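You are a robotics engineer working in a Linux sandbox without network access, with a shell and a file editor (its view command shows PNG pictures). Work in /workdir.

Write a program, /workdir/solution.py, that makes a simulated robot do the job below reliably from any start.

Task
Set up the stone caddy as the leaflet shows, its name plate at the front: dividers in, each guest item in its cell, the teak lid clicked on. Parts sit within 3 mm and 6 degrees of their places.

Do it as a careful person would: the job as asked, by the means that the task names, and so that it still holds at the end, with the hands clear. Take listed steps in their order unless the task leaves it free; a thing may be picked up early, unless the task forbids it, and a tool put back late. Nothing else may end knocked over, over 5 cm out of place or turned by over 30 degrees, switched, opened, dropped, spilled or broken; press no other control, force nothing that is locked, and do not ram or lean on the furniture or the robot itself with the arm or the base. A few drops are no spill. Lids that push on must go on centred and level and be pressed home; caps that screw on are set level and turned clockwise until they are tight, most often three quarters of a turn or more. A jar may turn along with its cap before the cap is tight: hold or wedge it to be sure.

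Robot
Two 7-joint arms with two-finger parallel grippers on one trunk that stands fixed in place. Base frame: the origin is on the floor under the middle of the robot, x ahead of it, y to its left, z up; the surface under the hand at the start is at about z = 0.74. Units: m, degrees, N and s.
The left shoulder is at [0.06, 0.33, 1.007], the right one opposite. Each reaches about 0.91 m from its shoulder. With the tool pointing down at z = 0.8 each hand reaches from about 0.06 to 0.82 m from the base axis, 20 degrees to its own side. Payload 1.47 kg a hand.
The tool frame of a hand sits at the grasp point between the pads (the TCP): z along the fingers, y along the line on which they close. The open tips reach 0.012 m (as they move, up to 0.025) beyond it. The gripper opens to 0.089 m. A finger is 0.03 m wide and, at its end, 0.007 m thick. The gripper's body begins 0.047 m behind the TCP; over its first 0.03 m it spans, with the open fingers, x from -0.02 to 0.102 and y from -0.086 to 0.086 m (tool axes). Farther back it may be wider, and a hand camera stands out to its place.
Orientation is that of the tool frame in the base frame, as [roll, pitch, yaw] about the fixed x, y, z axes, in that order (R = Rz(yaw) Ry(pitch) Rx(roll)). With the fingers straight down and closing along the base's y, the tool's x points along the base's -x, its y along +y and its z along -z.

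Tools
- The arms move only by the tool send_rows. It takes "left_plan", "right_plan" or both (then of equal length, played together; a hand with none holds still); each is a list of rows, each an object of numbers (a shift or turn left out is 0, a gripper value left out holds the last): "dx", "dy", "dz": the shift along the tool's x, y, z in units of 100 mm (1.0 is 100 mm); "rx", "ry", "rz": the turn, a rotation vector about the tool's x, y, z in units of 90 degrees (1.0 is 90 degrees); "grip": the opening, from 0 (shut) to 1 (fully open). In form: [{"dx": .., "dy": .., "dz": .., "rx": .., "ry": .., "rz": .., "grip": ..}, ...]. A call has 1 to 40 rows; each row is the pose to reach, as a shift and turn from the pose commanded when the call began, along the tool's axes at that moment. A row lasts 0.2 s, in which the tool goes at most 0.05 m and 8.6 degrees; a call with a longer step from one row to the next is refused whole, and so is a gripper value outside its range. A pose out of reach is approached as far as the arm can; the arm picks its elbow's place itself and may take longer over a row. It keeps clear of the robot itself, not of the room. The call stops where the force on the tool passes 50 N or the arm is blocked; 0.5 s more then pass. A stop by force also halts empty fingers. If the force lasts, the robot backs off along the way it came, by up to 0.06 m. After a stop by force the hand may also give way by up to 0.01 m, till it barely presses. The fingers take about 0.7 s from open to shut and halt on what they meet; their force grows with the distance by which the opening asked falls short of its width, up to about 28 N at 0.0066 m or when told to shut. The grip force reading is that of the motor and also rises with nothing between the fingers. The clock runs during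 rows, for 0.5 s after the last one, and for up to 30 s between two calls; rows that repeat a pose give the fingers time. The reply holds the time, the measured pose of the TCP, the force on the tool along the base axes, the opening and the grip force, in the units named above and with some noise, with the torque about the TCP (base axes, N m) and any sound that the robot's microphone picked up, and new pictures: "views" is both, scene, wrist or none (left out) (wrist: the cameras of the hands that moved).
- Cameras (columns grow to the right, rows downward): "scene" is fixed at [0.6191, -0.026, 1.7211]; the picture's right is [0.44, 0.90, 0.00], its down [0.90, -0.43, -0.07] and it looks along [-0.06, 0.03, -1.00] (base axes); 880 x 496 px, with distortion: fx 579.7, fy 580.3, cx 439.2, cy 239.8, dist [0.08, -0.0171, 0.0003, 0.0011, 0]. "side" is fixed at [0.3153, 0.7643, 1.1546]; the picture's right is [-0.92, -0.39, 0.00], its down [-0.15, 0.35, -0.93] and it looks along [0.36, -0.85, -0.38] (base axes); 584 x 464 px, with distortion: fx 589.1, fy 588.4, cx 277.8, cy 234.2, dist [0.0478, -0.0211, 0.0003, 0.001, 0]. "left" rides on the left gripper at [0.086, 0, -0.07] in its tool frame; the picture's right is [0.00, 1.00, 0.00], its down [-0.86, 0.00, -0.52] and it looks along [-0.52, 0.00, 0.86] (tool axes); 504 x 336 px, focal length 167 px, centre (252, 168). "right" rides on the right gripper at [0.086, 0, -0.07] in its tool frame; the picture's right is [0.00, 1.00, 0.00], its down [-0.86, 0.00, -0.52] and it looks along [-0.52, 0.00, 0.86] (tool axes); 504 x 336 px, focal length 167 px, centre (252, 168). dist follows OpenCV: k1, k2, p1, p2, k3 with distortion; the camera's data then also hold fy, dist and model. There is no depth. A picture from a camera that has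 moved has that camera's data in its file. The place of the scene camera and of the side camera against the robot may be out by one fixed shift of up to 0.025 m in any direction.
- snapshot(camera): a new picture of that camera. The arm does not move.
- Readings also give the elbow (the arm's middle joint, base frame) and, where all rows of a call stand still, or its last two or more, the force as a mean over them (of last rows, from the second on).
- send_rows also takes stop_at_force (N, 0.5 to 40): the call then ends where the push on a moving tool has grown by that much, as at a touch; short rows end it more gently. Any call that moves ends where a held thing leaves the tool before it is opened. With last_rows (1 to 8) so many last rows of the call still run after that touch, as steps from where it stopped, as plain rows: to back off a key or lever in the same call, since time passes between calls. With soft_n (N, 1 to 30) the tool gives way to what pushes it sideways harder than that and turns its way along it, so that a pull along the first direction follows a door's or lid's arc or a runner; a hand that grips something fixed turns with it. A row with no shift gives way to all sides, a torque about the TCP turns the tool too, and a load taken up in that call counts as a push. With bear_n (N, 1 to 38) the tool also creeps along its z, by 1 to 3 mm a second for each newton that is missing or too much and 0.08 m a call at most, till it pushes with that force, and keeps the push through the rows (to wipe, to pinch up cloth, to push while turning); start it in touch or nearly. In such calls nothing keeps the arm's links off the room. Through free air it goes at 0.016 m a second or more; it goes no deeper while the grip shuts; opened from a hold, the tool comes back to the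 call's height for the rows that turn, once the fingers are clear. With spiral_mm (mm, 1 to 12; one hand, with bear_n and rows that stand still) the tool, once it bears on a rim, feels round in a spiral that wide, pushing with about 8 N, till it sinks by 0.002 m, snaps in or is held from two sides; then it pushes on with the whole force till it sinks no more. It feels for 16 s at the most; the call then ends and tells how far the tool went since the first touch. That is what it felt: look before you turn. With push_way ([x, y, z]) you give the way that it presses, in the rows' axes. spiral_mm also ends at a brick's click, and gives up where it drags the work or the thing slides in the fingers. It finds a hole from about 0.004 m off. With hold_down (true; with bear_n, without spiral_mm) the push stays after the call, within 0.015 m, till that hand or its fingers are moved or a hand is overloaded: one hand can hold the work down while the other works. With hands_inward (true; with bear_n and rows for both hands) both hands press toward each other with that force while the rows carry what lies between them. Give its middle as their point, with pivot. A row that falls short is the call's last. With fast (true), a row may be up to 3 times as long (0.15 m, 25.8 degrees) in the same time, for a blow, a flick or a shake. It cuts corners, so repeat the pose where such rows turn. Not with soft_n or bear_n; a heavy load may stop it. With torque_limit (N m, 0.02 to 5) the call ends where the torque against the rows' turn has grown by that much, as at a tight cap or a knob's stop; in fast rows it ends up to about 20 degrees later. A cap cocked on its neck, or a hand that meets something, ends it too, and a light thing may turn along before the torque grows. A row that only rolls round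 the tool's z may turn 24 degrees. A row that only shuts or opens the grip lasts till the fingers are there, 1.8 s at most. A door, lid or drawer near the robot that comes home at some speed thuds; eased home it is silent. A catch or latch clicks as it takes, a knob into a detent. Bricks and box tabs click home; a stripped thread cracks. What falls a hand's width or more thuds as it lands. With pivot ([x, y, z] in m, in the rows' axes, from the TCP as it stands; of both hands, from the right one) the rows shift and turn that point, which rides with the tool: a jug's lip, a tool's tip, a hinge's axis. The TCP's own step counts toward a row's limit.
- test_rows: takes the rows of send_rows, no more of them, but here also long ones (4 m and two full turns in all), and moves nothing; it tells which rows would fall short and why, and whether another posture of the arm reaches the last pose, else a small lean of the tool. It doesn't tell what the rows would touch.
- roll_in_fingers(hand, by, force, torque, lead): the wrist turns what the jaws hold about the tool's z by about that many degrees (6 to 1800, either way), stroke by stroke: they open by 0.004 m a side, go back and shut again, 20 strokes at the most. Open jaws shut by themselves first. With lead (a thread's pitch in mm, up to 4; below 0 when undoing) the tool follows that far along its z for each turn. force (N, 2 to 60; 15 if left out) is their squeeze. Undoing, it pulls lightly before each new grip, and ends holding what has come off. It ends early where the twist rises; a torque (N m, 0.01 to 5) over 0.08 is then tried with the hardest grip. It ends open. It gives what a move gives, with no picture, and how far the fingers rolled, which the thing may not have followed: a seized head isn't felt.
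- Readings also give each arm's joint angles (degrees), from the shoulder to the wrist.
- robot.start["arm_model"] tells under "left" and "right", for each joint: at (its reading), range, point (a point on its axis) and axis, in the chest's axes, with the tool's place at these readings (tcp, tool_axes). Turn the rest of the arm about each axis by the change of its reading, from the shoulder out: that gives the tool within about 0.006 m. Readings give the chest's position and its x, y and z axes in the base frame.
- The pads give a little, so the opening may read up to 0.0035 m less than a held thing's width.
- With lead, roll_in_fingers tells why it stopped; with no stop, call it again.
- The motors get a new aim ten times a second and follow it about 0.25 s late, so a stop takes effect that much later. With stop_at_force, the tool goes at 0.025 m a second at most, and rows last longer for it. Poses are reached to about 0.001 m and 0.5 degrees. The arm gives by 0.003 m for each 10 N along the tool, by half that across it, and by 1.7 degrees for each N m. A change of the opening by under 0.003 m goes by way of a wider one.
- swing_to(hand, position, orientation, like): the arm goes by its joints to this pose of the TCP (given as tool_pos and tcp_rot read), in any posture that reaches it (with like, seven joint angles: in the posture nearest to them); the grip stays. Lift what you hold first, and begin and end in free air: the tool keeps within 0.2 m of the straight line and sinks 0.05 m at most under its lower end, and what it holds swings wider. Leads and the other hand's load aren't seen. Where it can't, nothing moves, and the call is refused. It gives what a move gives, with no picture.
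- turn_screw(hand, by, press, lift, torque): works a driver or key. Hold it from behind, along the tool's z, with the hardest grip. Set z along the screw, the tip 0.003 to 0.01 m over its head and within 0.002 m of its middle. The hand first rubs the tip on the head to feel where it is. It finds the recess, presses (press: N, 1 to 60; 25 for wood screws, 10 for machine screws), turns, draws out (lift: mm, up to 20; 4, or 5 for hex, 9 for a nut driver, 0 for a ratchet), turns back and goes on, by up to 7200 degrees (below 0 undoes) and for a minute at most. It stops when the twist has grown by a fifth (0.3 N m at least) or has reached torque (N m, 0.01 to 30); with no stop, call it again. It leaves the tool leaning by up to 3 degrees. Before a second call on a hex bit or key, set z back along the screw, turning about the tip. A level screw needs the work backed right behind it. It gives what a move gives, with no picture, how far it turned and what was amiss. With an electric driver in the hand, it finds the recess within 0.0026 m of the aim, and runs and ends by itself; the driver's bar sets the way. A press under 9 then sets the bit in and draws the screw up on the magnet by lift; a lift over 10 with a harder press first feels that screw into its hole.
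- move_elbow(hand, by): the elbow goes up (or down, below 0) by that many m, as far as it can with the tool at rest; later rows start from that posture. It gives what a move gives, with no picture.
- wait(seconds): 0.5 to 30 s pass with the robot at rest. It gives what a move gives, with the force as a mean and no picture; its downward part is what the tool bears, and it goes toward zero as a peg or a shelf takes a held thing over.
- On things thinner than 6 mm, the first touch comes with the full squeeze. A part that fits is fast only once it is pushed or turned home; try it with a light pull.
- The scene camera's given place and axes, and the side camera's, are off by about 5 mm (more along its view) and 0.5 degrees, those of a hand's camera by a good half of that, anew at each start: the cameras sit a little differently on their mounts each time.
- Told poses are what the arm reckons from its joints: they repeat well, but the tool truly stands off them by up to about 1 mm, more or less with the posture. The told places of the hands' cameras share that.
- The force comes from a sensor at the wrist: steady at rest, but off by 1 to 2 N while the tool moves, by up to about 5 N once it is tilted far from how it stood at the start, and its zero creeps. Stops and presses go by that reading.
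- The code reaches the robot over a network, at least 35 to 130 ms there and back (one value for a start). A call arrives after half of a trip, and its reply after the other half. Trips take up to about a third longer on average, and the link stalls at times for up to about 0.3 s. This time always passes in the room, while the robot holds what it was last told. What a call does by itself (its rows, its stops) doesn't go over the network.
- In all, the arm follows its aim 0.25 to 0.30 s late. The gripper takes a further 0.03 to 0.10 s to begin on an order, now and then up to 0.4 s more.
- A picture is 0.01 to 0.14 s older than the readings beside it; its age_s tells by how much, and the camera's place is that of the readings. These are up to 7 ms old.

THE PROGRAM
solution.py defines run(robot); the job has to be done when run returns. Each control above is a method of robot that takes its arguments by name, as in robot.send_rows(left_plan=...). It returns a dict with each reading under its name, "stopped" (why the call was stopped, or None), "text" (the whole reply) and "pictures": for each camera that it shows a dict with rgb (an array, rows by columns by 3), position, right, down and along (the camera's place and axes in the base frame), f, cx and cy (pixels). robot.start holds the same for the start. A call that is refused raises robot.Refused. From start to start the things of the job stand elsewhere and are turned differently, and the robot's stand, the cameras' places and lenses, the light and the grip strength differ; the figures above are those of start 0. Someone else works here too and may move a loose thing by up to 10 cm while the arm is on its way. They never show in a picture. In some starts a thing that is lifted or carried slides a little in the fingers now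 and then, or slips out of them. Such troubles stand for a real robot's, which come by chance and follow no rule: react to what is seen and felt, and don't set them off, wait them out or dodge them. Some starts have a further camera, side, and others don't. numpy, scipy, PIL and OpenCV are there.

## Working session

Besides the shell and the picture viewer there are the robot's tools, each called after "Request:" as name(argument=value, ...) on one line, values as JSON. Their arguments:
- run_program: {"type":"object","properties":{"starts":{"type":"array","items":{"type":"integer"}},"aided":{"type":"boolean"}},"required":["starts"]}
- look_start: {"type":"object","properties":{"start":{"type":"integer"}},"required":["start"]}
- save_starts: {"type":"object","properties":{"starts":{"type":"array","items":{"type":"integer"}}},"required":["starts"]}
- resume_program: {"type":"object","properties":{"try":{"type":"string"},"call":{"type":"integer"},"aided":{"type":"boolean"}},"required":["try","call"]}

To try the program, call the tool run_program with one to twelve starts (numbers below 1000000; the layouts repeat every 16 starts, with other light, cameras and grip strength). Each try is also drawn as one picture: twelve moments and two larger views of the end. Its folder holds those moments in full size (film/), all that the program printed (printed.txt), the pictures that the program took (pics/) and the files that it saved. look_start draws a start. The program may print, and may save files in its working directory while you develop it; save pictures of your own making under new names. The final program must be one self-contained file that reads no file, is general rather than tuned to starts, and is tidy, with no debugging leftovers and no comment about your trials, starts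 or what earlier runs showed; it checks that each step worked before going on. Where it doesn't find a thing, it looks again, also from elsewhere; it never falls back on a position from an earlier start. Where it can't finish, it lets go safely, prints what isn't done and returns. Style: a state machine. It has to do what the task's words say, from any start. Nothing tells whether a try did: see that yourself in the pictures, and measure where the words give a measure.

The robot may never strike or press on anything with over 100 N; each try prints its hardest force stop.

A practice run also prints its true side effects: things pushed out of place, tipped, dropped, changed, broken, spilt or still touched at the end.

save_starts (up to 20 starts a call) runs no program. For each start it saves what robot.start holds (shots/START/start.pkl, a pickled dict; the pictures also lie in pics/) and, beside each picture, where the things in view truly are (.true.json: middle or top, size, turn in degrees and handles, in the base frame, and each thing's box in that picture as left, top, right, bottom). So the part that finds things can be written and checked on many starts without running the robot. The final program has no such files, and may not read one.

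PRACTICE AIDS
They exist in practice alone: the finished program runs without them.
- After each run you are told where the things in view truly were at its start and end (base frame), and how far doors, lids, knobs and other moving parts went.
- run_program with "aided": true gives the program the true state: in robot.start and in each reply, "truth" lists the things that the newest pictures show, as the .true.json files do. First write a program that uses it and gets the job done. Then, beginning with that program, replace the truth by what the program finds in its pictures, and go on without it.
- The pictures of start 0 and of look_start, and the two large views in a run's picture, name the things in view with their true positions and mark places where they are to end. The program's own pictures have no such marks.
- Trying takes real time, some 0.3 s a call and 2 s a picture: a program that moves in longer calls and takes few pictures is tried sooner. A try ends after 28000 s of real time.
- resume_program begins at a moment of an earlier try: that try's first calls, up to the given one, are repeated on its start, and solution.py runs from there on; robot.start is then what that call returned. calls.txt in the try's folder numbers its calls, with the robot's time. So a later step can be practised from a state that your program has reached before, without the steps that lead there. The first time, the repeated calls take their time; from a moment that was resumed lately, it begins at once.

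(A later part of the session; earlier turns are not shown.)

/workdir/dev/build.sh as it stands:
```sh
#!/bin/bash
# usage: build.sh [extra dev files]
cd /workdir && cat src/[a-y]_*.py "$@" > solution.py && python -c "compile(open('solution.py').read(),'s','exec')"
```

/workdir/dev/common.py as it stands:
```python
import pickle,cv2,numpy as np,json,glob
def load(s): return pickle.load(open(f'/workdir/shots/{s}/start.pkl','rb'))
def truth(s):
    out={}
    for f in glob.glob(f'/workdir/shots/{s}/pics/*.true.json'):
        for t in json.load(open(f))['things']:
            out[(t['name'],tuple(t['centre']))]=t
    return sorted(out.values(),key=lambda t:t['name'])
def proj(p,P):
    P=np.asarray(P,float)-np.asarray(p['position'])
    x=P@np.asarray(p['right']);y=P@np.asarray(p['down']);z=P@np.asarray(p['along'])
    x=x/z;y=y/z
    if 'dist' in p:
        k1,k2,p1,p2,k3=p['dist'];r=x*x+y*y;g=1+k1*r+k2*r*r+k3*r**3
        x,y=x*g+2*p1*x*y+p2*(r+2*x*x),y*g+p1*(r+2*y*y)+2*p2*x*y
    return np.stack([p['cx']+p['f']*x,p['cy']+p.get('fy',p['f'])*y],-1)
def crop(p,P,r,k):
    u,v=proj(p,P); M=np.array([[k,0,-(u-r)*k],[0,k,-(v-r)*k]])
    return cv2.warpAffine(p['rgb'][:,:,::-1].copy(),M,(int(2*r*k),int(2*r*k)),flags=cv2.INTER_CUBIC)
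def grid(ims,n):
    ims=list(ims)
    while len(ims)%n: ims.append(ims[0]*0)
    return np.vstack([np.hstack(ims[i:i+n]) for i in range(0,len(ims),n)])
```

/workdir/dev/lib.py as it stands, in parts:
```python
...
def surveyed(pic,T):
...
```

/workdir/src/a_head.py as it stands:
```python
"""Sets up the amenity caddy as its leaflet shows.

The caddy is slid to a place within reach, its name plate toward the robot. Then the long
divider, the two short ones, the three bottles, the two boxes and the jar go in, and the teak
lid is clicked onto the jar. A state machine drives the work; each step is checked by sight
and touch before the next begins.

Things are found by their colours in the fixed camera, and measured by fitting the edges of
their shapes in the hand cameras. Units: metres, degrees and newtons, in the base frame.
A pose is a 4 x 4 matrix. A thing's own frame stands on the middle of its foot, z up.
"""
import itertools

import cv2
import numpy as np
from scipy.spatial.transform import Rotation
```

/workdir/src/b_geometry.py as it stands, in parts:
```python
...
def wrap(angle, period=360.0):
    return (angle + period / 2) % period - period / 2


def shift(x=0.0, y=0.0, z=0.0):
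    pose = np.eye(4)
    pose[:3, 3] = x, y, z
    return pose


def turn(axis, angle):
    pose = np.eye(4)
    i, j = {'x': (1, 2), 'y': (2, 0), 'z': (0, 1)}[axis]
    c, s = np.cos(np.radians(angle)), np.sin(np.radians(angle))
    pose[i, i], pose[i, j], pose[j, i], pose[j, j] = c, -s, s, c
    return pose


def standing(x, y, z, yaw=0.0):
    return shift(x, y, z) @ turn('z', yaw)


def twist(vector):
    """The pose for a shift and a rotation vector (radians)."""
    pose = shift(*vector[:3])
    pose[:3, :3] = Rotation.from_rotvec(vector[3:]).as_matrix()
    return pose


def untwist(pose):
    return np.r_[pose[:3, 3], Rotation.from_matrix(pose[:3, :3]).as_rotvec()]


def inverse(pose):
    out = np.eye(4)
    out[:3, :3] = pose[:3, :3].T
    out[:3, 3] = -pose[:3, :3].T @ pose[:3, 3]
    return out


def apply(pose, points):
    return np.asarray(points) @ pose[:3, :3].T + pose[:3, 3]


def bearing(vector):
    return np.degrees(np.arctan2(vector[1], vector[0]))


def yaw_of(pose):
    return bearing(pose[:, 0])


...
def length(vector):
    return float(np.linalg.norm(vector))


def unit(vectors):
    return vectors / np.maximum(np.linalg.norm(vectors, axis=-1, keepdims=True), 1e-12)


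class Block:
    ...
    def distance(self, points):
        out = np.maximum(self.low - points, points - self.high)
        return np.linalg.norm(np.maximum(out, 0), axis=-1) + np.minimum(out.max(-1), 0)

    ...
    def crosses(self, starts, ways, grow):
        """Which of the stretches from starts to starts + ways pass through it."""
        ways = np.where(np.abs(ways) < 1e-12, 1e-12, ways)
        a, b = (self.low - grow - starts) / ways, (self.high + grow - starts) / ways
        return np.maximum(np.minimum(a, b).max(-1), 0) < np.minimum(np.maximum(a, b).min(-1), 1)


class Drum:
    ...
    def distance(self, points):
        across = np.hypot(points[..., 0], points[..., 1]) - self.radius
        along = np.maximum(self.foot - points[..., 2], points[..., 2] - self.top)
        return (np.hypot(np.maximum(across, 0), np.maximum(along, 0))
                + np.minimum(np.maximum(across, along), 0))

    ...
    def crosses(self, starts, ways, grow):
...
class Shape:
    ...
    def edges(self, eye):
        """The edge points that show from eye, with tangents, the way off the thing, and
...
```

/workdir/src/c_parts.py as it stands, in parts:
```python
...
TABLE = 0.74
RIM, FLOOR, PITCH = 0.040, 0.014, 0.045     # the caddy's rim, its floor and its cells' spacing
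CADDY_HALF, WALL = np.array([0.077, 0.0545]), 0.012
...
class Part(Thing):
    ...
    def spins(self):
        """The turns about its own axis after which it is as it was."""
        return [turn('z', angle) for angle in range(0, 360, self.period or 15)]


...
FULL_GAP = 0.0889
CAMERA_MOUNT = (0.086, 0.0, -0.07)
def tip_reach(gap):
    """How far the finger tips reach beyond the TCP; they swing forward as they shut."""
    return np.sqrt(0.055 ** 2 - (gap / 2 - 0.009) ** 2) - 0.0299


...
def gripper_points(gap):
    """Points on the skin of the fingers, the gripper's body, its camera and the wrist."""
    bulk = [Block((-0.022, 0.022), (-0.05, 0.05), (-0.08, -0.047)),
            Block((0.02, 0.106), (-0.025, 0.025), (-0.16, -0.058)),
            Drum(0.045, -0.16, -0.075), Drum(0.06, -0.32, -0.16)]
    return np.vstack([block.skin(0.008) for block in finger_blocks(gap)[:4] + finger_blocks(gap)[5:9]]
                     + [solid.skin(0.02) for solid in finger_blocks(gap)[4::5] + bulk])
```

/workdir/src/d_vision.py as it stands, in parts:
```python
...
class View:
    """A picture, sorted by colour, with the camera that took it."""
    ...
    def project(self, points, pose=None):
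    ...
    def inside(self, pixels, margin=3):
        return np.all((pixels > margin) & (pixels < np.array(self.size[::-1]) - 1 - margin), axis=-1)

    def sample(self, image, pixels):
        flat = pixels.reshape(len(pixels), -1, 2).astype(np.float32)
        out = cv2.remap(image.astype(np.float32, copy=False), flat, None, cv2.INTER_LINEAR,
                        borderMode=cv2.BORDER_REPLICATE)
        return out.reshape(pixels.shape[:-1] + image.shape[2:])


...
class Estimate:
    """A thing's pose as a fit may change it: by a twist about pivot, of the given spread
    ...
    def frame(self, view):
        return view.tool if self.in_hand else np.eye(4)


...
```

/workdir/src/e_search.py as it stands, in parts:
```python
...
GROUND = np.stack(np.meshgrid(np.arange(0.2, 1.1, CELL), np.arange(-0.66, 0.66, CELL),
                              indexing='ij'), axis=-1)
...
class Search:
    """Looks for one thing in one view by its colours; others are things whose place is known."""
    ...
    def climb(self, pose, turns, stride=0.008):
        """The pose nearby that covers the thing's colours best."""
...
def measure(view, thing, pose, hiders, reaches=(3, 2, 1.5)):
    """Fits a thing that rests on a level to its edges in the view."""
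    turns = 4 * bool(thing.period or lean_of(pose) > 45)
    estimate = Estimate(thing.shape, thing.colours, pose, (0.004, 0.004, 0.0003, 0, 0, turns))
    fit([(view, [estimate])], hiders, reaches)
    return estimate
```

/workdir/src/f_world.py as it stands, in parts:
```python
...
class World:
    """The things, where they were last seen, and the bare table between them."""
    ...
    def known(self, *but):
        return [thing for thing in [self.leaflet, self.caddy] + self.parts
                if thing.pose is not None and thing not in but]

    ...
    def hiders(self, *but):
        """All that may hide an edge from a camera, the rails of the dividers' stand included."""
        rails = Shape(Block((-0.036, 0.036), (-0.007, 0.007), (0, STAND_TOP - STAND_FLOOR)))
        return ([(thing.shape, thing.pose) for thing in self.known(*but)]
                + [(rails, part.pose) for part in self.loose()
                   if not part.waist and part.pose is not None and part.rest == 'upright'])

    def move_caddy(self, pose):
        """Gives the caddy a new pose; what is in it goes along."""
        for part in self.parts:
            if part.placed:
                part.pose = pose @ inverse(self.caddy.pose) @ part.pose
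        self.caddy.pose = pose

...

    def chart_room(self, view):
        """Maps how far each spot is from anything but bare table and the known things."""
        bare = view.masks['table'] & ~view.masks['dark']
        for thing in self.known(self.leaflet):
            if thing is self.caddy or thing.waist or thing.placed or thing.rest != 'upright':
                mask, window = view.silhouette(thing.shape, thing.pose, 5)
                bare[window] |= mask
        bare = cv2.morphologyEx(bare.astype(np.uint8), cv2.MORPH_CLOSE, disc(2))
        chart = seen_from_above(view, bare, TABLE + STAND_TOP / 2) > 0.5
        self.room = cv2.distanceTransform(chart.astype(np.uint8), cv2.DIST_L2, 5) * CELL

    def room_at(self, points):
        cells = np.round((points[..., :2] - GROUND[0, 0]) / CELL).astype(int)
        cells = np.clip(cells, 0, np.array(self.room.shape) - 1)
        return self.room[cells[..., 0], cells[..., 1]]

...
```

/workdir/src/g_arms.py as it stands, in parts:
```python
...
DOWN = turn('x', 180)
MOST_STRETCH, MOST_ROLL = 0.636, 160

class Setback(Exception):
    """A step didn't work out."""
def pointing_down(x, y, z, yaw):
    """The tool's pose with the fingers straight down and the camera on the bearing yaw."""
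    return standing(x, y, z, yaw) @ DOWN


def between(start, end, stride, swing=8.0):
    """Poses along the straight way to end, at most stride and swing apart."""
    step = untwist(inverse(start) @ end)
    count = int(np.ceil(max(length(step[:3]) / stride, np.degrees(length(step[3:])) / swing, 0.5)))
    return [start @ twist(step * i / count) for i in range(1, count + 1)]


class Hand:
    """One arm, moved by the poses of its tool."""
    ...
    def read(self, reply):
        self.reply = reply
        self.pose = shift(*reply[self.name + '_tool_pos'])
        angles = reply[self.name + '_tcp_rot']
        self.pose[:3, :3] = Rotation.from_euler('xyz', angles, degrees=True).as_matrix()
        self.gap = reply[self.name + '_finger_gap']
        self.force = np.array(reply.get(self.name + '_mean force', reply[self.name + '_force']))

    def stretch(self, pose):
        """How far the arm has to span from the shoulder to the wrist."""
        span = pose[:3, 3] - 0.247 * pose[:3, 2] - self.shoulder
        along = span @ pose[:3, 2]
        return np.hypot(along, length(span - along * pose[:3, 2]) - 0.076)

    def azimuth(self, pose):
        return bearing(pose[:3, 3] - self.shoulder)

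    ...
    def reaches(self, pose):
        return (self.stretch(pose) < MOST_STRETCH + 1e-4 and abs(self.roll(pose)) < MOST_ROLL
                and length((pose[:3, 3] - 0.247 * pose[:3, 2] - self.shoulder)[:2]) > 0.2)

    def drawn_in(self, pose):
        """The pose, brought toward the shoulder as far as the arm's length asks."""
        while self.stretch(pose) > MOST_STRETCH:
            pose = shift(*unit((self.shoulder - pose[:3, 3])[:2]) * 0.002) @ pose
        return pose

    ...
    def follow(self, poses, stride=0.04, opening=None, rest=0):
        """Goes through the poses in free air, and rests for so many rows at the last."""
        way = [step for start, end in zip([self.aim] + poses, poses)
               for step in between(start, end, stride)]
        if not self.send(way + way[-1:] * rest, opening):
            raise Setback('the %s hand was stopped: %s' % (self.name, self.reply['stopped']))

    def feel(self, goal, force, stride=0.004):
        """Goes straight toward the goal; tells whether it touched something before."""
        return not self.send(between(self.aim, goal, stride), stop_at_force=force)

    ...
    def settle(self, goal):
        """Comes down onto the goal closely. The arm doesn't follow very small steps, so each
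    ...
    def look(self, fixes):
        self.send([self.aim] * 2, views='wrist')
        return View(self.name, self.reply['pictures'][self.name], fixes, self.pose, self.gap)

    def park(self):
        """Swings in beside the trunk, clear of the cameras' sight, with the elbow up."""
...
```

View /workdir/dev/out/a.png

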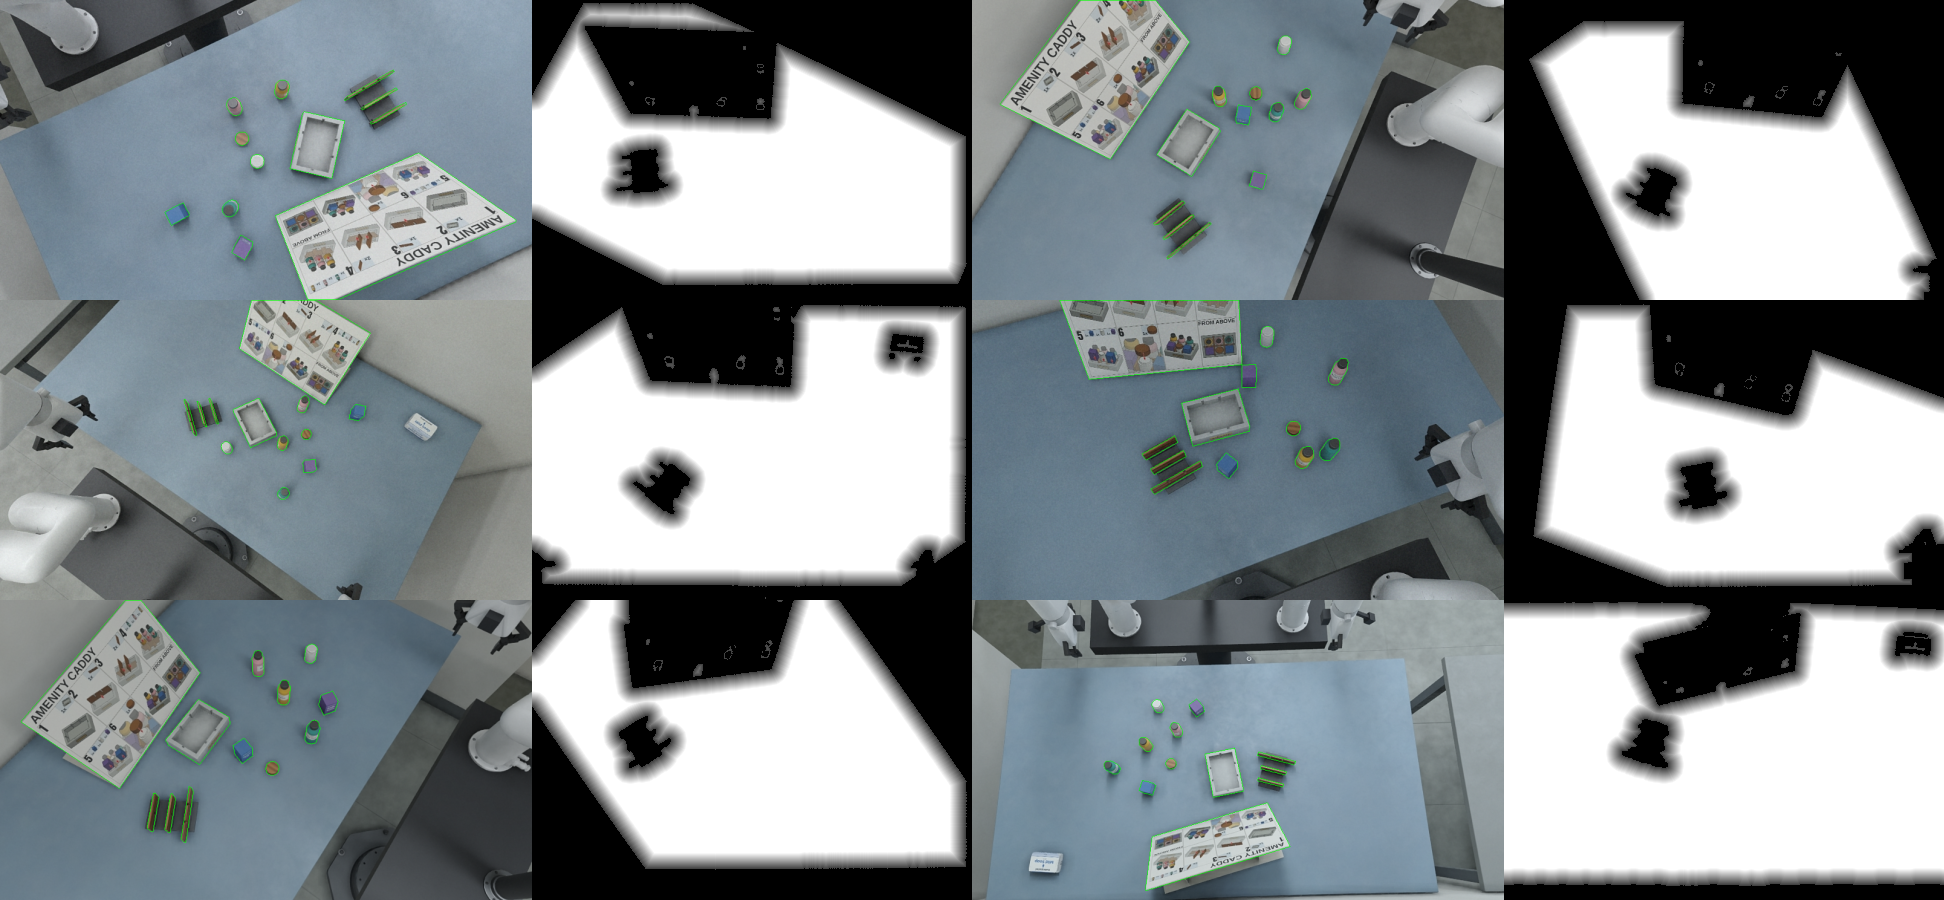

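```bash
cd /workdir && sed -i 's/MOST_STRETCH, MOST_ROLL = 0.636, 160/MOST_STRETCH, MOST_ROLL = 0.641, 160/' src/g_arms.py && cat > src/h_planning.py <<'E'


# ---------------------------------------------------------------------------------------------
# Planning
# ---------------------------------------------------------------------------------------------

FRONT_YAW = -90.0       # the caddy's yaw with its name plate toward the robot
PLAY = 0.003            # how far each finger opens to let go of something


def swept(poses, points):
    return np.array([apply(pose, points) for pose in poses])


def plan_route(world, hand, goal, opening):
    """A way up, over and down to the goal, as low as the things between allow."""
    start, skin = hand.aim, gripper_points(max(opening or 0, hand.gap))
    if hand.held:
        skin = np.vstack([skin, apply(hand.hold, hand.held.shape.skin)])

    def clearance(poses):
        steps = poses[:1] + [step for a, b in zip(poses, poses[1:]) for step in between(a, b, 0.01, 4)]
        return world.clearance(swept(steps, skin))

    turned = hand.roll(goal) - hand.roll(start) + wrap(hand.azimuth(goal) - hand.azimuth(start))
    tilted = untwist(inverse(start) @ turn('z', -turned) @ goal) * (0, 0, 0, 1, 1, 1)
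    span = goal[:3, 3] - start[:3, 3]
    count = int(max(length(span[:2]) / 0.03, np.hypot(turned, np.degrees(length(tilted))) / 7.5)) + 1
    at_ends = min(clearance([start]), clearance([goal]), 0.008) - 0.003
    lowest = max(start[2, 3], goal[2, 3])
    for inward, height in itertools.product((0, 0.06, 0.12), np.arange(lowest, lowest + 0.25, 0.01)):
        over = []
        for s in np.linspace(0, 1, count + 1):
            pose = turn('z', turned * s) @ start @ twist(tilted * s)
            pose[:3, 3] = start[:3, 3] + span * s
            pose[:2, 3] += unit((hand.shoulder - pose[:3, 3])[:2]) * inward * np.sin(np.pi * s)
            pose[2, 3] = height
            over.append(pose)
        up, down = between(start, over[0], 0.02), between(over[-1], goal, 0.02)
        up, over, down = ([hand.drawn_in(pose) for pose in leg] for leg in (up, over, down))
        if (swept(over, skin)[..., 2].min() > TABLE + 0.02 and clearance(over) > 0.014
                and clearance([start] + up) > at_ends and clearance(over[-1:] + down) > at_ends):
            return up + over + over[-1:] + down
    raise Setback('there is no free way for the %s hand' % hand.name)


class Grasp:
    """A way to hold a part: the tool's pose in the part's frame, and the width between the pads."""

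    def __init__(self, where, tilt=0):
        height, self.width = where
        lean = abs(np.sin(np.radians(tilt)))
        self.tilt = tilt
        self.pose = (shift(z=max(height, 0.002 + 0.02 * lean)) @ DOWN @ turn('y', tilt)
                     @ shift(z=0.005 * lean - tip_reach(self.width)))


def plan_hold(world, hand, part, pose, grasp, play, taste=lambda tool: 0.0):
    """The best turn for the hand to hold the part at this pose, the fingers open by play.

    Returns its score and the part's pose, spun to suit; the score is None if nothing suits.
    """
    best = None, None
    skin = gripper_points(grasp.width + 2 * play)
    for spun in (pose @ spin for spin in part.spins()):
        tool = spun @ grasp.pose
        way = [tool, tool @ shift(z=-0.015), tool @ shift(z=-0.03), shift(z=0.015) @ tool]
        if abs(tool[2, 1]) > 0.1 or tool[2, 2] > -0.6 or not all(map(hand.reaches, way)):
            continue
        points = swept(way, skin)
        clearance = world.clearance(points, part)
        if clearance > 0.001 and points[..., 2].min() > TABLE + 0.001:
            score = (100 * min(clearance, 0.008) + taste(tool) - (hand.roll(tool) / 360) ** 2
                     - 5 * max(hand.stretch(tool) - 0.56, 0))
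            if best[0] is None or score > best[0]:
                best = score, spun
    return best


def plan_pick(world, hands, part, grasps):
    """The best hand and grasp for taking the part where it is, with the part's pose spun to
    suit and the fingers' play; None if there are none."""
    options = []
    for hand, grasp in itertools.product(hands, grasps):
        for play in (0.012, 0.006):
            score, spun = plan_hold(world, hand, part, part.pose, grasp, play)
            if score is not None:
                score += 40 * play - abs(grasp.tilt) / 60 - 0.3 * hand.stretch(spun @ grasp.pose)
                options.append((score, hand, grasp, spun, play))
    return max(options, key=lambda option: option[0])[1:] if options else None


def serving(hands, caddy):
    """The hands that reach every cell of a caddy that stands at this pose."""
    cells = apply(caddy, [(x, y, 0) for x in (-PITCH, PITCH) for y in (-PITCH / 2, PITCH / 2)])
    return [hand for hand in hands
            if all(hand.stretch(pointing_down(x, y, 0.96, 0)) < 0.63 for x, y, _ in cells)]


def distance_to_way(way, points):
    """How near the caddy comes to each point of the table as it passes through these poses."""
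    local = swept([inverse(pose) for pose in way], points)
    return np.linalg.norm(np.maximum(np.abs(local[..., :2]) - CADDY_HALF, 0), axis=-1).min(0)


def slide_ways(start, x, y):
    """Ways to bring the caddy to a spot, front first: turning as it goes, or at one place."""
    span, turned = np.array([x, y]) - start[:2, 3], wrap(FRONT_YAW - yaw_of(start))
    moves = np.linspace(0, 1, int(length(span) / 0.015) + 2)
    turns = np.linspace(0, 1, int(abs(turned) / 6) + 2)
    stages = [[(s, s) for s in max(moves, turns, key=len)]]
    for at in (0, 0.5, 1):
        stages.append([(s, 0) for s in moves if s < at] + [(at, t) for t in turns]
                      + [(s, 1) for s in moves if s > at])
    return [[standing(*(start[:2, 3] + span * s), TABLE, yaw_of(start) + turned * t) for s, t in stage]
            for stage in stages]


def plan_slide(world, hands):
    """Where to slide the caddy so that the least has to be shifted: its way (empty if it may
    stay) and the parts that stand in that way."""
    start, loose = world.caddy.pose, [part for part in world.loose() if part.pose is not None]
    middles = np.array([part.middle for part in loose]).reshape(-1, 3)
    sizes = np.array([np.linalg.norm((apply(part.pose, part.shape.corners) - part.middle)[:, :2],
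                                     axis=1).max() for part in loose])
    fixed = np.array([not part.waist for part in loose], bool)
    near = {hand: np.array([hand.stretch(pointing_down(x, y, 0.81, 0)) < MOST_STRETCH
                            for x, y, _ in middles], bool) for hand in hands}
    outline = world.caddy.shape.skin[world.caddy.shape.skin[:, 2] == 0]
    least_room = min(0.015, world.room_at(apply(start, outline)).min() - 0.003)

    ways = [[]] * (abs(wrap(yaw_of(start) - FRONT_YAW)) < 8)
    for x, y in itertools.product(np.arange(0.48, 0.71, 0.02), np.arange(-0.12, 0.21, 0.02)):
        ways += slide_ways(start, x, y)
    best = np.inf, None, None
    for way in ways:
        end = way[-1] if way else start
        servers = serving(hands, end)
        far = ~np.any([near[hand] for hand in servers], axis=0)
        if not servers or (far & fixed).any():
            continue
        blocking, cost = np.zeros(len(loose), bool), 0.8 * (len(servers) < len(hands))
        if way:
            room = world.room_at(swept(way, outline)).min(1)
            if room.min() < max(least_room, 0.001) or room[-1] < 0.025:
                continue
            blocking = ~fixed & (distance_to_way(way, middles) < sizes + 0.016)
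            cost += 0.5 + 2 * length((end - start)[:2, 3]) + 2 * abs(end[0, 3] - 0.56)
        cost += (far | blocking).sum()
        if cost < best[0]:
            best = cost, way, [part for part, blocks in zip(loose, blocking) if blocks]
    if best[1] is None:
        raise Setback('the caddy cannot be brought within reach')
    return best[1:]


def plan_wall_grip(world, hands, way):
    """The hand, and its pose on the caddy, that can slide it farthest along the way; and how far."""
    best, skin = (0, 0, None, None), gripper_points(0.036)
    height = FLOOR + 0.010 + tip_reach(WALL)
    for hand, side, flip in itertools.product(hands, range(4), (0, 180)):
        place = turn('z', 90 * side) @ shift(0, CADDY_HALF[1 - side % 2] - WALL / 2, height)
        grip = place @ turn('z', flip) @ DOWN
        tools = [pose @ grip for pose in way]
        count = 0
        while (count < len(way) and hand.reaches(shift(z=0.04) @ tools[count])
               and abs(hand.roll(tools[count]) - hand.roll(tools[max(count - 1, 0)])) < 90
               and world.clearance(apply(tools[count], skin), world.caddy) > 0.002):
            count += 1
        if count > 1:
            ease = -max(map(hand.stretch, tools[:count])) - 0.05 * (side % 2)
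            best = max(best, (count, ease, hand, grip), key=lambda option: option[:2])
    if best[2] is None:
        raise Setback('no hand can take hold of the caddy')
    return best[2], best[3], best[0]


def plan_spot(world, hand, part, grasp, servers, way):
    """A free spot, off the caddy's way, where this hand can stand the part for a serving hand."""
    spots = GROUND[::5, ::5].reshape(-1, 2)
    spots = np.c_[spots, np.full(len(spots), TABLE + 0.007)]
    spots = spots[(spots[:, 0] > 0.36) & (np.abs(spots[:, 1]) < 0.42) & (world.room_at(spots) > 0.05)]
    space = np.min([distance_to_way(way + [world.caddy.pose], spots)]
                   + [thing.shape.distance(apply(inverse(thing.pose), spots))
                      for thing in world.known(part)], axis=0)
    origin = hand.pose[:3, 3] if part.pose is None else part.middle
    cost = np.linalg.norm(spots - origin, axis=1) - 5 * np.minimum(space, 0.075)
    for x, y, _ in spots[space > 0.05][np.argsort(cost[space > 0.05])]:
        if any(server.stretch(pointing_down(x, y, 0.9, 0)) < 0.6 for server in servers):
            score, spun = plan_hold(world, hand, part, shift(x, y, TABLE), grasp, 0.008)
            if score is not None:
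                return spun
    raise Setback('there is no free spot for the %s' % part.name)
E
cat > src/i_job.py <<'E'


# ---------------------------------------------------------------------------------------------
# The job
# ---------------------------------------------------------------------------------------------

class Job:
    """The state machine. Each state is a method that returns the next state."""

    MOST_SETBACKS = 6       # for any one part

    def __init__(self, robot):
        self.robot, self.world = robot, World()
        self.hands = [Hand(robot, 'left', 1), Hand(robot, 'right', -1)]
        self.scene = None                   # the newest view of the fixed camera
        self.hand = self.part = self.grasp = None
        self.way, self.caddy_set = [], False
        self.setbacks = collections.Counter()

    def run(self):
        state = self.survey
        while state:
            try:
                state = state()
            except (Setback, self.robot.Refused) as setback:
                print('Setback:', setback)
                self.setbacks[self.part] += 1
                state = self.give_up if self.setbacks[self.part] > self.MOST_SETBACKS else self.survey

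    # Moves and looks that several states share

    def travel(self, hand, goal, opening=None):
        for other in self.hands:
            if other is not hand:
                self.withdraw(other)
        hand.follow(plan_route(self.world, hand, goal, opening), opening=opening, rest=1)

    def withdraw(self, hand):
        if not hand.parked:
            if hand.pose[2, 3] < 0.95:
                x, y, _ = hand.shoulder + unit((hand.pose[:3, 3] - hand.shoulder) * (1, 1, 0)) * 0.4
                goal = pointing_down(x, y, 1.0, hand.azimuth(hand.pose) + hand.roll(hand.pose))
                hand.follow(plan_route(self.world, hand, goal, None))
            hand.park()

    def view_from(self, hand, place, yaw, opening=FULL_GAP):
        """A picture from about this place, or from as much higher as keeps the hand clear."""
        x, y, z = place
        roll = np.clip(hand.roll(pointing_down(x, y, z, yaw)), 5 - MOST_ROLL, MOST_ROLL - 5)
        yaw, skin = bearing(np.array(place) - hand.shoulder) + roll, gripper_points(opening)
        while self.world.clearance(apply(hand.drawn_in(pointing_down(x, y, z, yaw)), skin)) < 0.016:
            x, z = x - 0.004, z + 0.006
        self.travel(hand, hand.drawn_in(pointing_down(x, y, z, yaw)), opening)
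        return hand.look(self.world.fixes)

    def nearest(self, hands, place):
        return min(hands, key=lambda hand: length(place - hand.shoulder))

    def measure_caddy(self, views, calibrate=False):
        world, caddy = self.world, self.world.caddy
        start = Search(views[0], caddy, world.known(caddy, *world.parts)).climb(caddy.pose, True)
        estimate = Estimate(caddy.shape, caddy.colours, start, (0.005, 0.005, 0, 0, 0, 3))
        fit([(view, [estimate]) for view in views], world.hiders(caddy), (8, 6, 4, 3, 2, 1.5, 1.5),
            (0.004,) * 3 + (0.5,) * 3 if calibrate else None)
        if estimate.share < 0.4:
            raise Setback('the caddy is not where it was')
        world.move_caddy(estimate.pose)

    # The states

    def survey(self):
        """With the arms out of the way, sees where everything is."""
        world = self.world
        for hand in self.hands:
            self.withdraw(hand)
        self.scene = View('scene', self.robot.snapshot(camera='scene')['pictures']['scene'], world.fixes)
        world.survey(self.scene)
        world.chart_room(self.scene)
        if world.caddy.pose is None:
            raise Setback('the caddy is not to be seen')
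        return self.choose if world.front_known else self.read_plate

    def read_plate(self):
        """Looks at the caddy's long sides from close by, to learn which has the name plate."""
        world, caddy = self.world, self.world.caddy
        hand = self.nearest(self.hands, caddy.middle)
        seen = caddy.pose
        outward = caddy.pose[:3, 1] * -np.sign(caddy.pose[0, 1])
        view = self.view_from(hand, caddy.middle + (0, 0, 0.13), bearing(outward) + 45)
        self.measure_caddy([view])
        world.align_scene(self.scene, seen)
        for side in (outward, -outward):
            view = self.view_from(hand, caddy.middle + side * 0.07 + (0, 0, 0.11), bearing(side))
            plate = world.plate_shows(view, side)
            if plate is not None:
                if (caddy.pose[:3, 1] @ side < 0) != plate:
                    caddy.pose = caddy.pose @ turn('z', 180)
                world.front_known = True
                return self.choose
        raise Setback('the name plate is not to be seen')

    def choose(self):
        """Decides what is to be done next."""
        world = self.world
        if not self.caddy_set:
            self.way, blockers = plan_slide(world, self.hands)
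            if blockers:
                self.part = blockers[0]
                return self.pick_to_shift
            if self.way:
                self.part = None
                return self.slide
            self.caddy_set = True
        if not world.loose():
            return self.finish
        self.part = world.loose()[0]
        if self.part.pose is None:
            raise Setback('the %s is not to be seen' % self.part.name)
        plan = plan_pick(world, serving(self.hands, world.caddy.pose), self.part, [Grasp(self.part.head)])
        if plan is None:
            return self.pick_to_shift
        self.hand = plan[0]
        return self.pick_to_insert if self.hand.calibrated else self.calibrate

    def slide(self):
        """Takes the caddy by a wall, and slides it over the table."""
        world, caddy = self.world, self.world.caddy
        way = self.way
        while len(way) > 1:
            hand, grip, count = plan_wall_grip(world, self.hands, way)
            self.travel(hand, hand.drawn_in(shift(z=0.07) @ caddy.pose @ grip), 0.036)
            self.measure_caddy([hand.look(world.fixes)])
            if length((caddy.pose - way[0])[:3, 3]) > 0.012:
                raise Setback('the caddy is not where it was')
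            hand.follow([shift(z=0.03) @ caddy.pose @ grip], 0.02)
            if hand.feel(caddy.pose @ grip, 6, 0.005):
                hand.follow([shift(z=0.05) @ hand.aim])
                raise Setback('the fingers met something beside the wall of the caddy')
            hand.grip(0)
            if abs(hand.gap - WALL) < 0.004:
                hand.follow([pose @ grip for pose in way[1:count]], 0.015, rest=2)
            held = abs(hand.gap - WALL) < 0.004
            moved = hand.pose @ inverse(grip)
            world.move_caddy(standing(*moved[:2, 3], TABLE, yaw_of(moved)))
            hand.grip(0.03)
            hand.follow([hand.drawn_in(shift(z=0.05) @ hand.aim)])
            if not held:
                raise Setback('the fingers lost the wall of the caddy')
            way = way[count - 1:]
        self.way, self.caddy_set = [], True
        return self.survey

    def calibrate(self):
        """Views the caddy from all round, to learn how the hand's camera sits on its mount."""
        world, hand, caddy = self.world, self.hand, self.world.caddy
        yaws = sorted((yaw_of(caddy.pose) + 45 + 90 * i for i in range(4)),
                      key=lambda yaw: hand.roll(pointing_down(*caddy.middle, yaw)))
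        seen = caddy.pose
        views = [self.view_from(hand, caddy.middle + (0, 0, 0.085), yaw) for yaw in yaws]
        self.measure_caddy(views, calibrate=True)
        hand.calibrated = True
        return self.choose

    def take(self, hands, grasps):
        """Looks at the part from above and from close by, then takes it and lifts it."""
        world, part = self.world, self.part
        for height in (0.04, 0.008):
            plan = plan_pick(world, hands, part, grasps)
            if plan is None:
                raise Setback('no hand can take the %s' % part.name)
            hand, grasp, part.pose, play = plan
            hands, grasps = [hand], [grasp]
            tool = part.pose @ grasp.pose
            top = apply(part.pose, part.shape.corners)[:, 2].max()
            tips = apply(tool, (0, 0, tip_reach(grasp.width)))[2]
            back = (top + height - tips) / -tool[2, 2]
            goal, opening = hand.drawn_in(tool @ shift(z=-back)), grasp.width + 2 * play
            if height > 0.01:
                self.travel(hand, goal, opening)
            else:
                self.travel(hand, hand.drawn_in(tool @ shift(z=-back - 0.02)), opening)
                hand.follow([goal], 0.02, rest=1)
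            world.refine(hand.look(world.fixes), part)
        tool = part.pose @ grasp.pose
        hand.follow([hand.drawn_in(tool @ shift(z=-back))])
        if hand.feel(tool, 5, 0.005):
            hand.follow([hand.aim @ shift(z=-back)])
            raise Setback('the fingers met something beside the %s' % part.name)
        hand.follow([tool], rest=1)
        offset = (inverse(hand.pose) @ part.pose)[:3, 3]
        hand.grip(0)
        if abs(hand.gap - grasp.width) > 0.004:
            hand.grip(opening)
            hand.follow([hand.aim @ shift(z=-back)])
            raise Setback('the fingers missed the %s' % part.name)
        hand.held, hand.hold, part.pose = part, inverse(grasp.pose), None
        hand.hold[[0, 2], 3] = offset[[0, 2]]
        self.hand, self.grasp = hand, grasp
        hand.follow([shift(z=0.015) @ hand.aim], 0.005)

    def let_go(self, play):
        """Opens the fingers, and draws them back off the part."""
        hand, part = self.hand, self.hand.held
        part.pose, hand.held = hand.pose @ hand.hold, None
        hand.grip(self.grasp.width + 2 * play)
        back = part.top - part.head[0] + 0.02
        hand.follow([hand.aim @ shift(z=-back)], 0.01)

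    def pick_to_shift(self):
        part = self.part
        if not part.waist:
            raise Setback('no hand can take the %s' % part.name)
        self.take(self.hands, [Grasp(part.head)] + [Grasp(part.waist, tilt)
                                                    for tilt in (0, 15, -15, 30, -30, 45, -45)])
        return self.set_down

    def set_down(self):
        """Stands the held part on a free spot of the table."""
        world, hand, part = self.world, self.hand, self.part
        servers = serving(self.hands, self.way[-1] if self.way else world.caddy.pose)
        tool = plan_spot(world, hand, part, self.grasp, servers, self.way) @ inverse(hand.hold)
        self.travel(hand, shift(z=0.012) @ tool)
        if not hand.feel(shift(z=-0.004) @ tool, 3, 0.002):
            print('no touch')
        self.let_go(0.008)
        part.rest = 'upright'
        return self.survey

    def pick_to_insert(self):
        self.take([self.hand], [Grasp(self.part.head)])
        return self.insert

    def insert(self):
        """Brings the held part over its place, sights it in, and lowers it till it sits."""
        world, hand, part, caddy = self.world, self.hand, self.part, self.world.caddy

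        def outward(tool):
            return 3 * length((apply(tool, CAMERA_MOUNT) - caddy.middle)[:2])

        score, spun = plan_hold(world, hand, part, caddy.pose @ part.home, self.grasp, PLAY, outward)
        if score is None:
            raise Setback('the hand has no room at the place of the %s' % part.name)
        home = inverse(caddy.pose) @ spun
        self.travel(hand, shift(z=part.entry + 0.008) @ caddy.pose @ home @ inverse(hand.hold))
        world.sight_in(hand.look(world.fixes), hand)
        seat = caddy.pose @ home @ inverse(hand.hold)
        hand.settle(shift(z=part.entry + 0.003) @ seat)
        hand.feel(shift(z=-part.entry - 0.007) @ hand.aim, 4, 0.002)
        hand.follow([hand.aim], rest=2)
        short = hand.pose[2, 3] - seat[2, 3]
        log('insert', part.name, 'short', short * 1000, 'miss', untwist(inverse(seat) @ hand.pose)[:2] * 1000, 'F', hand.force, hand.reply.get('sound'))
        if short > 0.003 and part is not world.lid:
            hand.follow([shift(z=part.entry + 0.008) @ seat], 0.01)
            self.setbacks[part] += 1
            if self.setbacks[part] > 3:
                return self.give_up
            return self.insert
        if part is world.lid:
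            hand.feel(shift(z=-0.02) @ hand.aim, 25, 0.002)
            log('lid', (hand.pose[2, 3] - seat[2, 3]) * 1000, hand.reply['text'])
        self.let_go(PLAY)
        part.pose, part.placed = caddy.pose @ part.home, True
        hand.follow([shift(z=0.02) @ hand.aim])
        hand.look(world.fixes)
        return self.survey

    def finish(self):
        print('The caddy is set up.')

    def give_up(self):
        print('Not done:', ', '.join(part.name for part in self.world.loose()))


def run(robot):
    Job(robot).run()
E
sed -i 's/^import itertools/import collections\nimport itertools/' src/a_head.py
python - <<'E'
p='/workdir/src/f_world.py'; s=open(p).read()
s=s.replace('''    def chart_room(self, view):''','''    def align_scene(self, view, seen):
        """Corrects the fixed camera's place, from where it saw the caddy and where that is."""
        self.fixes[view.camera][:3] += view.told[:3, :3].T @ (self.caddy.pose - seen)[:3, 3]
        caddy = Estimate(self.caddy.shape, self.caddy.colours, self.caddy.pose, np.zeros(6))
        fit([(view, [caddy])], self.hiders(self.caddy), camera_spread=(0.02, 0.02, 0.015, 0.5, 0.5, 0.5))
        for thing in [self.leaflet] + self.loose():
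            thing.pose = None
        self.survey(view)
        self.chart_room(view)

    def plate_shows(self, view, side):
        """Whether the caddy's long wall toward side has the brass plate; None if it is hidden."""
        y = CADDY_HALF[1] * np.sign(self.caddy.pose[:3, 1] @ side)
        points = apply(self.caddy.pose, [(x, y, z) for x in np.linspace(-0.022, 0.022, 12)
                                         for z in np.linspace(0.008, 0.032, 13)])
        eye = view.pose[:3, 3]
        pixels = view.project(points)
        free = view.inside(pixels) & (view.sample(view.covered, pixels[None])[0] < 0.1)
        for shape, pose in self.hiders(self.caddy):
            starts = apply(inverse(pose), points)
            free &= ~shape.crosses(starts, apply(inverse(pose), eye) - starts, 0.006)
        if free.mean() < 0.3 or unit(eye - points.mean(0)) @ side < 0.25:
            return None
        brass = view.sample(view.masks['yellow'], pixels[None])[0][free].mean()
        log('plate', free.mean(), brass)
        return bool(brass > 0.15)

    def refine(self, view, part):
        """Measures a loose part from close by."""
        search = Search(view, part, self.known(part))
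        pose = search.climb(part.pose, part.rests[part.rest][1])
        estimate = measure(view, part, pose, self.hiders(part), (6, 4, 3, 2, 1.5))
        merit = search.merit(estimate.pose) or 0
        log('refine', part.name, 'merit', merit, 'share', estimate.share, estimate.sought, 'climb', (pose - part.pose)[:2, 3] * 1000, 'moved', (estimate.pose - part.pose)[:2, 3] * 1000, wrap(yaw_of(estimate.pose) - yaw_of(part.pose)), 'at', estimate.pose[:2, 3] * 1000)
        if merit < 0.5 or estimate.share < 0.4:
            part.pose = None
            raise Setback('the %s is not where it was' % part.name)
        part.pose = estimate.pose

    def sight_in(self, view, hand):
        """Measures the caddy and the held part in one picture."""
        part, pinch = hand.held, shift(z=tip_reach(hand.gap) - 0.006)
        caddy = Estimate(self.caddy.shape, self.caddy.colours, self.caddy.pose, (0.001, 0.001, 0, 0, 0, 0.5))
        held = Estimate(part.shape, part.colours, hand.hold, (0.001, 0.0003, 0.001, 0.2, 1, 0.2), pinch, True)
        fit([(view, [caddy, held])], self.hiders(self.caddy), (4, 3, 2, 1.5))
        log('sight', part.name, 'caddy', caddy.change[:2] * 1000, np.degrees(caddy.change[5]), caddy.matched, caddy.sought, 'held', held.change[:3] * 1000, np.degrees(held.change[3:]), held.matched, held.sought, 'doubt', held.doubt[:3] * 1000, np.degrees(held.doubt[3:]))
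        self.move_caddy(caddy.pose)
        hand.hold = held.pose

    def chart_room(self, view):''')
open(p,'w').write(s)
E
cat > dev/dbg.py <<'E'


# ---- development hooks ----
import pickle, time, os, traceback
_LOG = open('log.txt', 'w')
_T = [0.0]
def _fmt(a):
    if isinstance(a, (float, np.floating)): return '%.2f' % a
    if isinstance(a, np.ndarray): return '[' + ' '.join('%.2f' % x for x in a.ravel()) + ']'
    return str(a)
def log(*a):
    _LOG.write('%.0f #%d ' % (_T[0], _N[0]) + ' '.join(map(_fmt, a)) + '\n'); _LOG.flush()
_N = [0]
_fit0 = fit
_F = [0]
def fit(sightings, hiders=(), reaches=(4, 3, 2, 1.5), camera_spread=None):
    v0 = sightings[0][0]
    if v0.tool is not None:
        rec = dict(views=[(v.camera, v.picture, v.tool, v.gap, [(e.start, e.pivot, e.spread, e.in_hand, e.colours, e.shape.high) for e in es]) for v, es in sightings], fix=v0.fixes[v0.camera].copy(), reaches=reaches)
    m = _fit0(sightings, hiders, reaches, camera_spread)
    if v0.tool is not None:
        _F[0] += 1
        os.makedirs('fits', exist_ok=True)
        ims = []
        for view, _ in sightings[:4]:
            k = 2
            im = cv2.resize(view.rgb[:, :, ::-1].astype(np.uint8), None, fx=k, fy=k, interpolation=cv2.INTER_CUBIC)
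            for v, e, pts, pix, nrm in m:
                if v is not view: continue
                pose = e.frame(v) @ e.pose
                for q in v.project(apply(pose, e.shape.edges(apply(inverse(pose), v.pose[:3, 3]))[0])):
                    cv2.circle(im, tuple(np.int32(np.round((q + .5) * k - .5))), 0, (0, 0, 255), -1)
                if len(pts):
                    miss = ((v.project(apply(pose, pts)) - pix) * nrm).sum(1)
                    for q, d in zip(pix, miss):
                        cv2.circle(im, tuple(np.int32(np.round((q + .5) * k - .5))), 1, (0, 255, 0) if abs(d) < .8 else (0, 255, 255), -1)
            ims.append(im[60:600, 204:804])
        cv2.imwrite('fits/%03d_%d.jpg' % (_N[0], _F[0]), np.hstack(ims))
    return m
_view0 = View.__init__
def _view(self, camera, picture, *a, **k):
    _view0(self, camera, picture, *a, **k); self.picture = picture
    os.makedirs('views', exist_ok=True)
    w = _JOB[0].world if _JOB else None
    state = w and dict(fixes={c: f.copy() for c, f in w.fixes.items()}, things={t.name: (t.pose, t.rest, getattr(t, 'placed', False)) for t in [w.leaflet, w.caddy] + w.parts}, held={h.name: (h.held and h.held.name, h.hold) for h in _JOB[0].hands})
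    pickle.dump(dict(camera=camera, picture=picture, tool=self.tool, gap=self.gap, state=state, truth=_TR[0]), open('views/%03d.pkl' % _N[0], 'wb'))
View.__init__ = _view
_JOB, _TR = [], [None]
class _Spy:
    def __init__(s, r): s.r = r; s.start = r.start; s.Refused = r.Refused
    def __getattr__(s, n):
        def call(**k):
            _N[0] += 1
            r = getattr(s.r, n)(**k)
            _T[0] = r.get('t', _T[0]); _TR[0] = r.get('truth')
            snd = {k: v for k, v in r.items() if 'sound' in k or 'hear' in k}
            if r.get('stopped') and 'as much as was asked' not in r['stopped'] or snd: log('  !', n, r.get('stopped'), snd)
            return r
        return call
def _traced(name):
    f = getattr(Job, name)
    def g(self, *a):
        t = time.process_time()
        log('>', name, self.part and self.part.name, self.hand and self.hand.name)
        if name in ('choose',): pickle.dump((self.world.fixes, self.world.room, {t.name: (t.pose, t.rest, getattr(t, 'placed', False)) for t in [self.world.leaflet, self.world.caddy] + self.world.parts}, [h.calibrated for h in self.hands], self.caddy_set), open('views/state%03d.pkl' % _N[0], 'wb'))
        try: return f(self, *a)
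        except Exception as e:
            log('  EXC', repr(e)); raise
    setattr(Job, name, g)
for _n, _f in list(vars(Job).items()):
    if callable(_f) and _f.__code__.co_argcount == 1 and _n != 'run': _traced(_n)
def run(robot):
    job = Job(_Spy(robot)); _JOB.append(job); t = time.process_time()
    if os.path.exists('/workdir/dev/resume.pkl'):
        fixes, job.world.room, things, cal, job.caddy_set = pickle.load(open('/workdir/dev/resume.pkl', 'rb'))
        job.world.fixes.update(fixes); job.world.front_known = True
        for th in [job.world.leaflet, job.world.caddy] + job.world.parts: th.pose, th.rest, th.placed = things[th.name]
        for h, c in zip(job.hands, cal): h.calibrated = c
    job.run()
    log('cpu', time.process_time() - t)
E
dev/build.sh dev/dbg.py
cat >> dev/lib.py <<'E'
def log(*a): print(*[np.round(x,2) if isinstance(x,(float,np.ndarray)) else x for x in a])
class Fake:
    def __init__(s): s.start=load(0)
def hands(): return [Hand(Fake(),'left',1),Hand(Fake(),'right',-1)]
def true_world(s):
    T=truth(s); w,v=surveyed(load(s)['pictures']['scene'],T); return w,v
E
cd dev && cat > t6.py <<'E'
from lib import *
import time
H=hands()
for s in (0,1,5,8,9,15):
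    r=pickle.load(open(f'/workdir/runs/007_start{s}/scene.pkl','rb')); T=truth(s)
    w,v=surveyed(r['pictures']['scene'],T); t0=time.time()
    way,bl=plan_slide(w,H); print(s,'%.1fs'%(time.time()-t0),np.round(w.caddy.pose[:2,3],2),round(yaw_of(w.caddy.pose)),len(way),way and np.round(way[-1][:2,3],2),[b.name for b in bl])
    for b in bl: b.pose=None
    if way: h,g,c=plan_wall_grip(w,H,way); print('  ',h.name,c,np.round(g[:3,3],3))
    for p in w.parts:
        if p.pose is None: continue
        pl=plan_pick(w,serving(H,way[-1] if way else w.caddy.pose),p,[Grasp(p.head)])
        if pl is None:
            pl=plan_pick(w,H,p,[Grasp(p.head)]+[Grasp(p.waist,t) for t in (0,15,-15,30,-30,45,-45)]) if p.waist else None
            print('   relay',p.name,pl and (pl[0].name,pl[1].tilt,pl[3]))
    print('   %.1fs'%(time.time()-t0))
E
python t6.py
```

```text
Traceback (most recent call last):
  File "/workdir/dev/t6.py", line 7, in <module>
    way,bl=plan_slide(w,H); print(s,'%.1fs'%(time.time()-t0),np.round(w.caddy.pose[:2,3],2),round(yaw_of(w.caddy.pose)),len(way),way and np.round(way[-1][:2,3],2),[b.name for b in bl])
           ~~~~~~~~~~^^^^^
  File "<string>", line 1163, in plan_slide
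TypeError: can't multiply sequence by non-int of type 'numpy.bool'
```

```bash
cd /workdir && sed -i 's/    ways = \[\[\]\] \* (abs(wrap(yaw_of(start) - FRONT_YAW)) < 8)/    ways = [[]] if abs(wrap(yaw_of(start) - FRONT_YAW)) < 8 else []/' src/h_planning.py && dev/build.sh dev/dbg.py && cd dev && python t6.py
```

```text
0 1.9s [0.62 0.12] -39 10 [0.52 0.08] ['shampoo']
   left 10 [-0.071  0.     0.049]
   relay bath salts ('right', 15, 0.012)
   4.6s
1 0.4s [ 0.61 -0.01] -96 5 [ 0.56 -0.02] []
   right 5 [-0.    -0.048  0.049]
   2.7s
5 0.5s [0.62 0.07] -121 7 [0.58 0.02] ['shampoo']
   left 7 [-0.    -0.048  0.049]
   relay body lotion ('right', 30, 0.012)
   relay shower cap ('right', 30, 0.012)
   1.7s
8 0.4s [ 0.62 -0.08] -94 0 [] []
   relay cotton jar ('right', 15, 0.012)
   1.3s
9 0.9s [0.77 0.1 ] -87 16 [0.56 0.04] ['shower cap', 'teak lid']
   left 16 [-0.    -0.048  0.049]
   relay body lotion ('right', 15, 0.012)
   2.3s
15 1.8s [0.67 0.04] -170 15 [0.56 0.04] []
   left 15 [-0.    -0.048  0.049]
   3.9s
```

Request:
run_program(starts=[0], aided=true)

```text
start 0: the program ran to its end; ended at 199 s after 94 calls; force stops 0; side effects: hk long divider is still touched; picture: runs/008_start0/film.png
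truly, at the start (base frame, m): stone caddy middle [0.625, 0.125, 0.76], turned -39.0 degrees; long divider middle [0.543, 0.318, 0.766], turned -86.0 degrees; short divider middle [0.587, 0.321, 0.766], turned -86.0 degrees; short divider middle [0.632, 0.325, 0.766], turned -86.0 degrees; guest shampoo bottle middle [0.452, 0.104, 0.786], turned -179.0 degrees; guest body lotion bottle middle [0.439, -0.028, 0.786], turned -90.0 degrees; guest shower gel bottle middle [0.673, -0.151, 0.786], turned 167.0 degrees; bath salts box middle [0.778, -0.168, 0.769], turned -146.0 degrees; shower cap box middle [0.627, -0.283, 0.769], turned 92.0 degrees; cotton jar middle [0.595, -0.037, 0.766], turned -38.0 degrees; teak lid middle [0.521, -0.047, 0.747], turned 37.0 degrees; divider stand middle [0.587, 0.321, 0.748], turned -86.0 degrees
truly, at the end (base frame, m): stone caddy middle [0.522, 0.079, 0.76], turned -90.0 degrees; long divider middle [0.521, 0.067, 0.808], turned -90.0 degrees; short divider middle [0.587, 0.321, 0.766], turned -86.0 degrees; short divider middle [0.632, 0.325, 0.766], turned -86.0 degrees; guest shampoo bottle middle [0.381, 0.104, 0.786], turned -179.0 degrees; guest body lotion bottle middle [0.439, -0.028, 0.786], turned -90.0 degrees; guest shower gel bottle middle [0.673, -0.151, 0.786], turned 167.0 degrees; bath salts box middle [0.778, -0.168, 0.769], turned -146.0 degrees; shower cap box middle [0.627, -0.283, 0.769], turned 92.0 degrees; cotton jar middle [0.595, -0.037, 0.766], turned -38.0 degrees; teak lid middle [0.521, -0.047, 0.747], turned 37.0 degrees; divider stand middle [0.587, 0.321, 0.748], turned -86.0 degrees; leaflet middle [0.85, 0.149, 0.873], turned -92.0 degrees
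Not done: long divider, first short divider, second short divider, shampoo, body lotion, shower gel, bath salts, shower cap, cotton jar, teak lid
```

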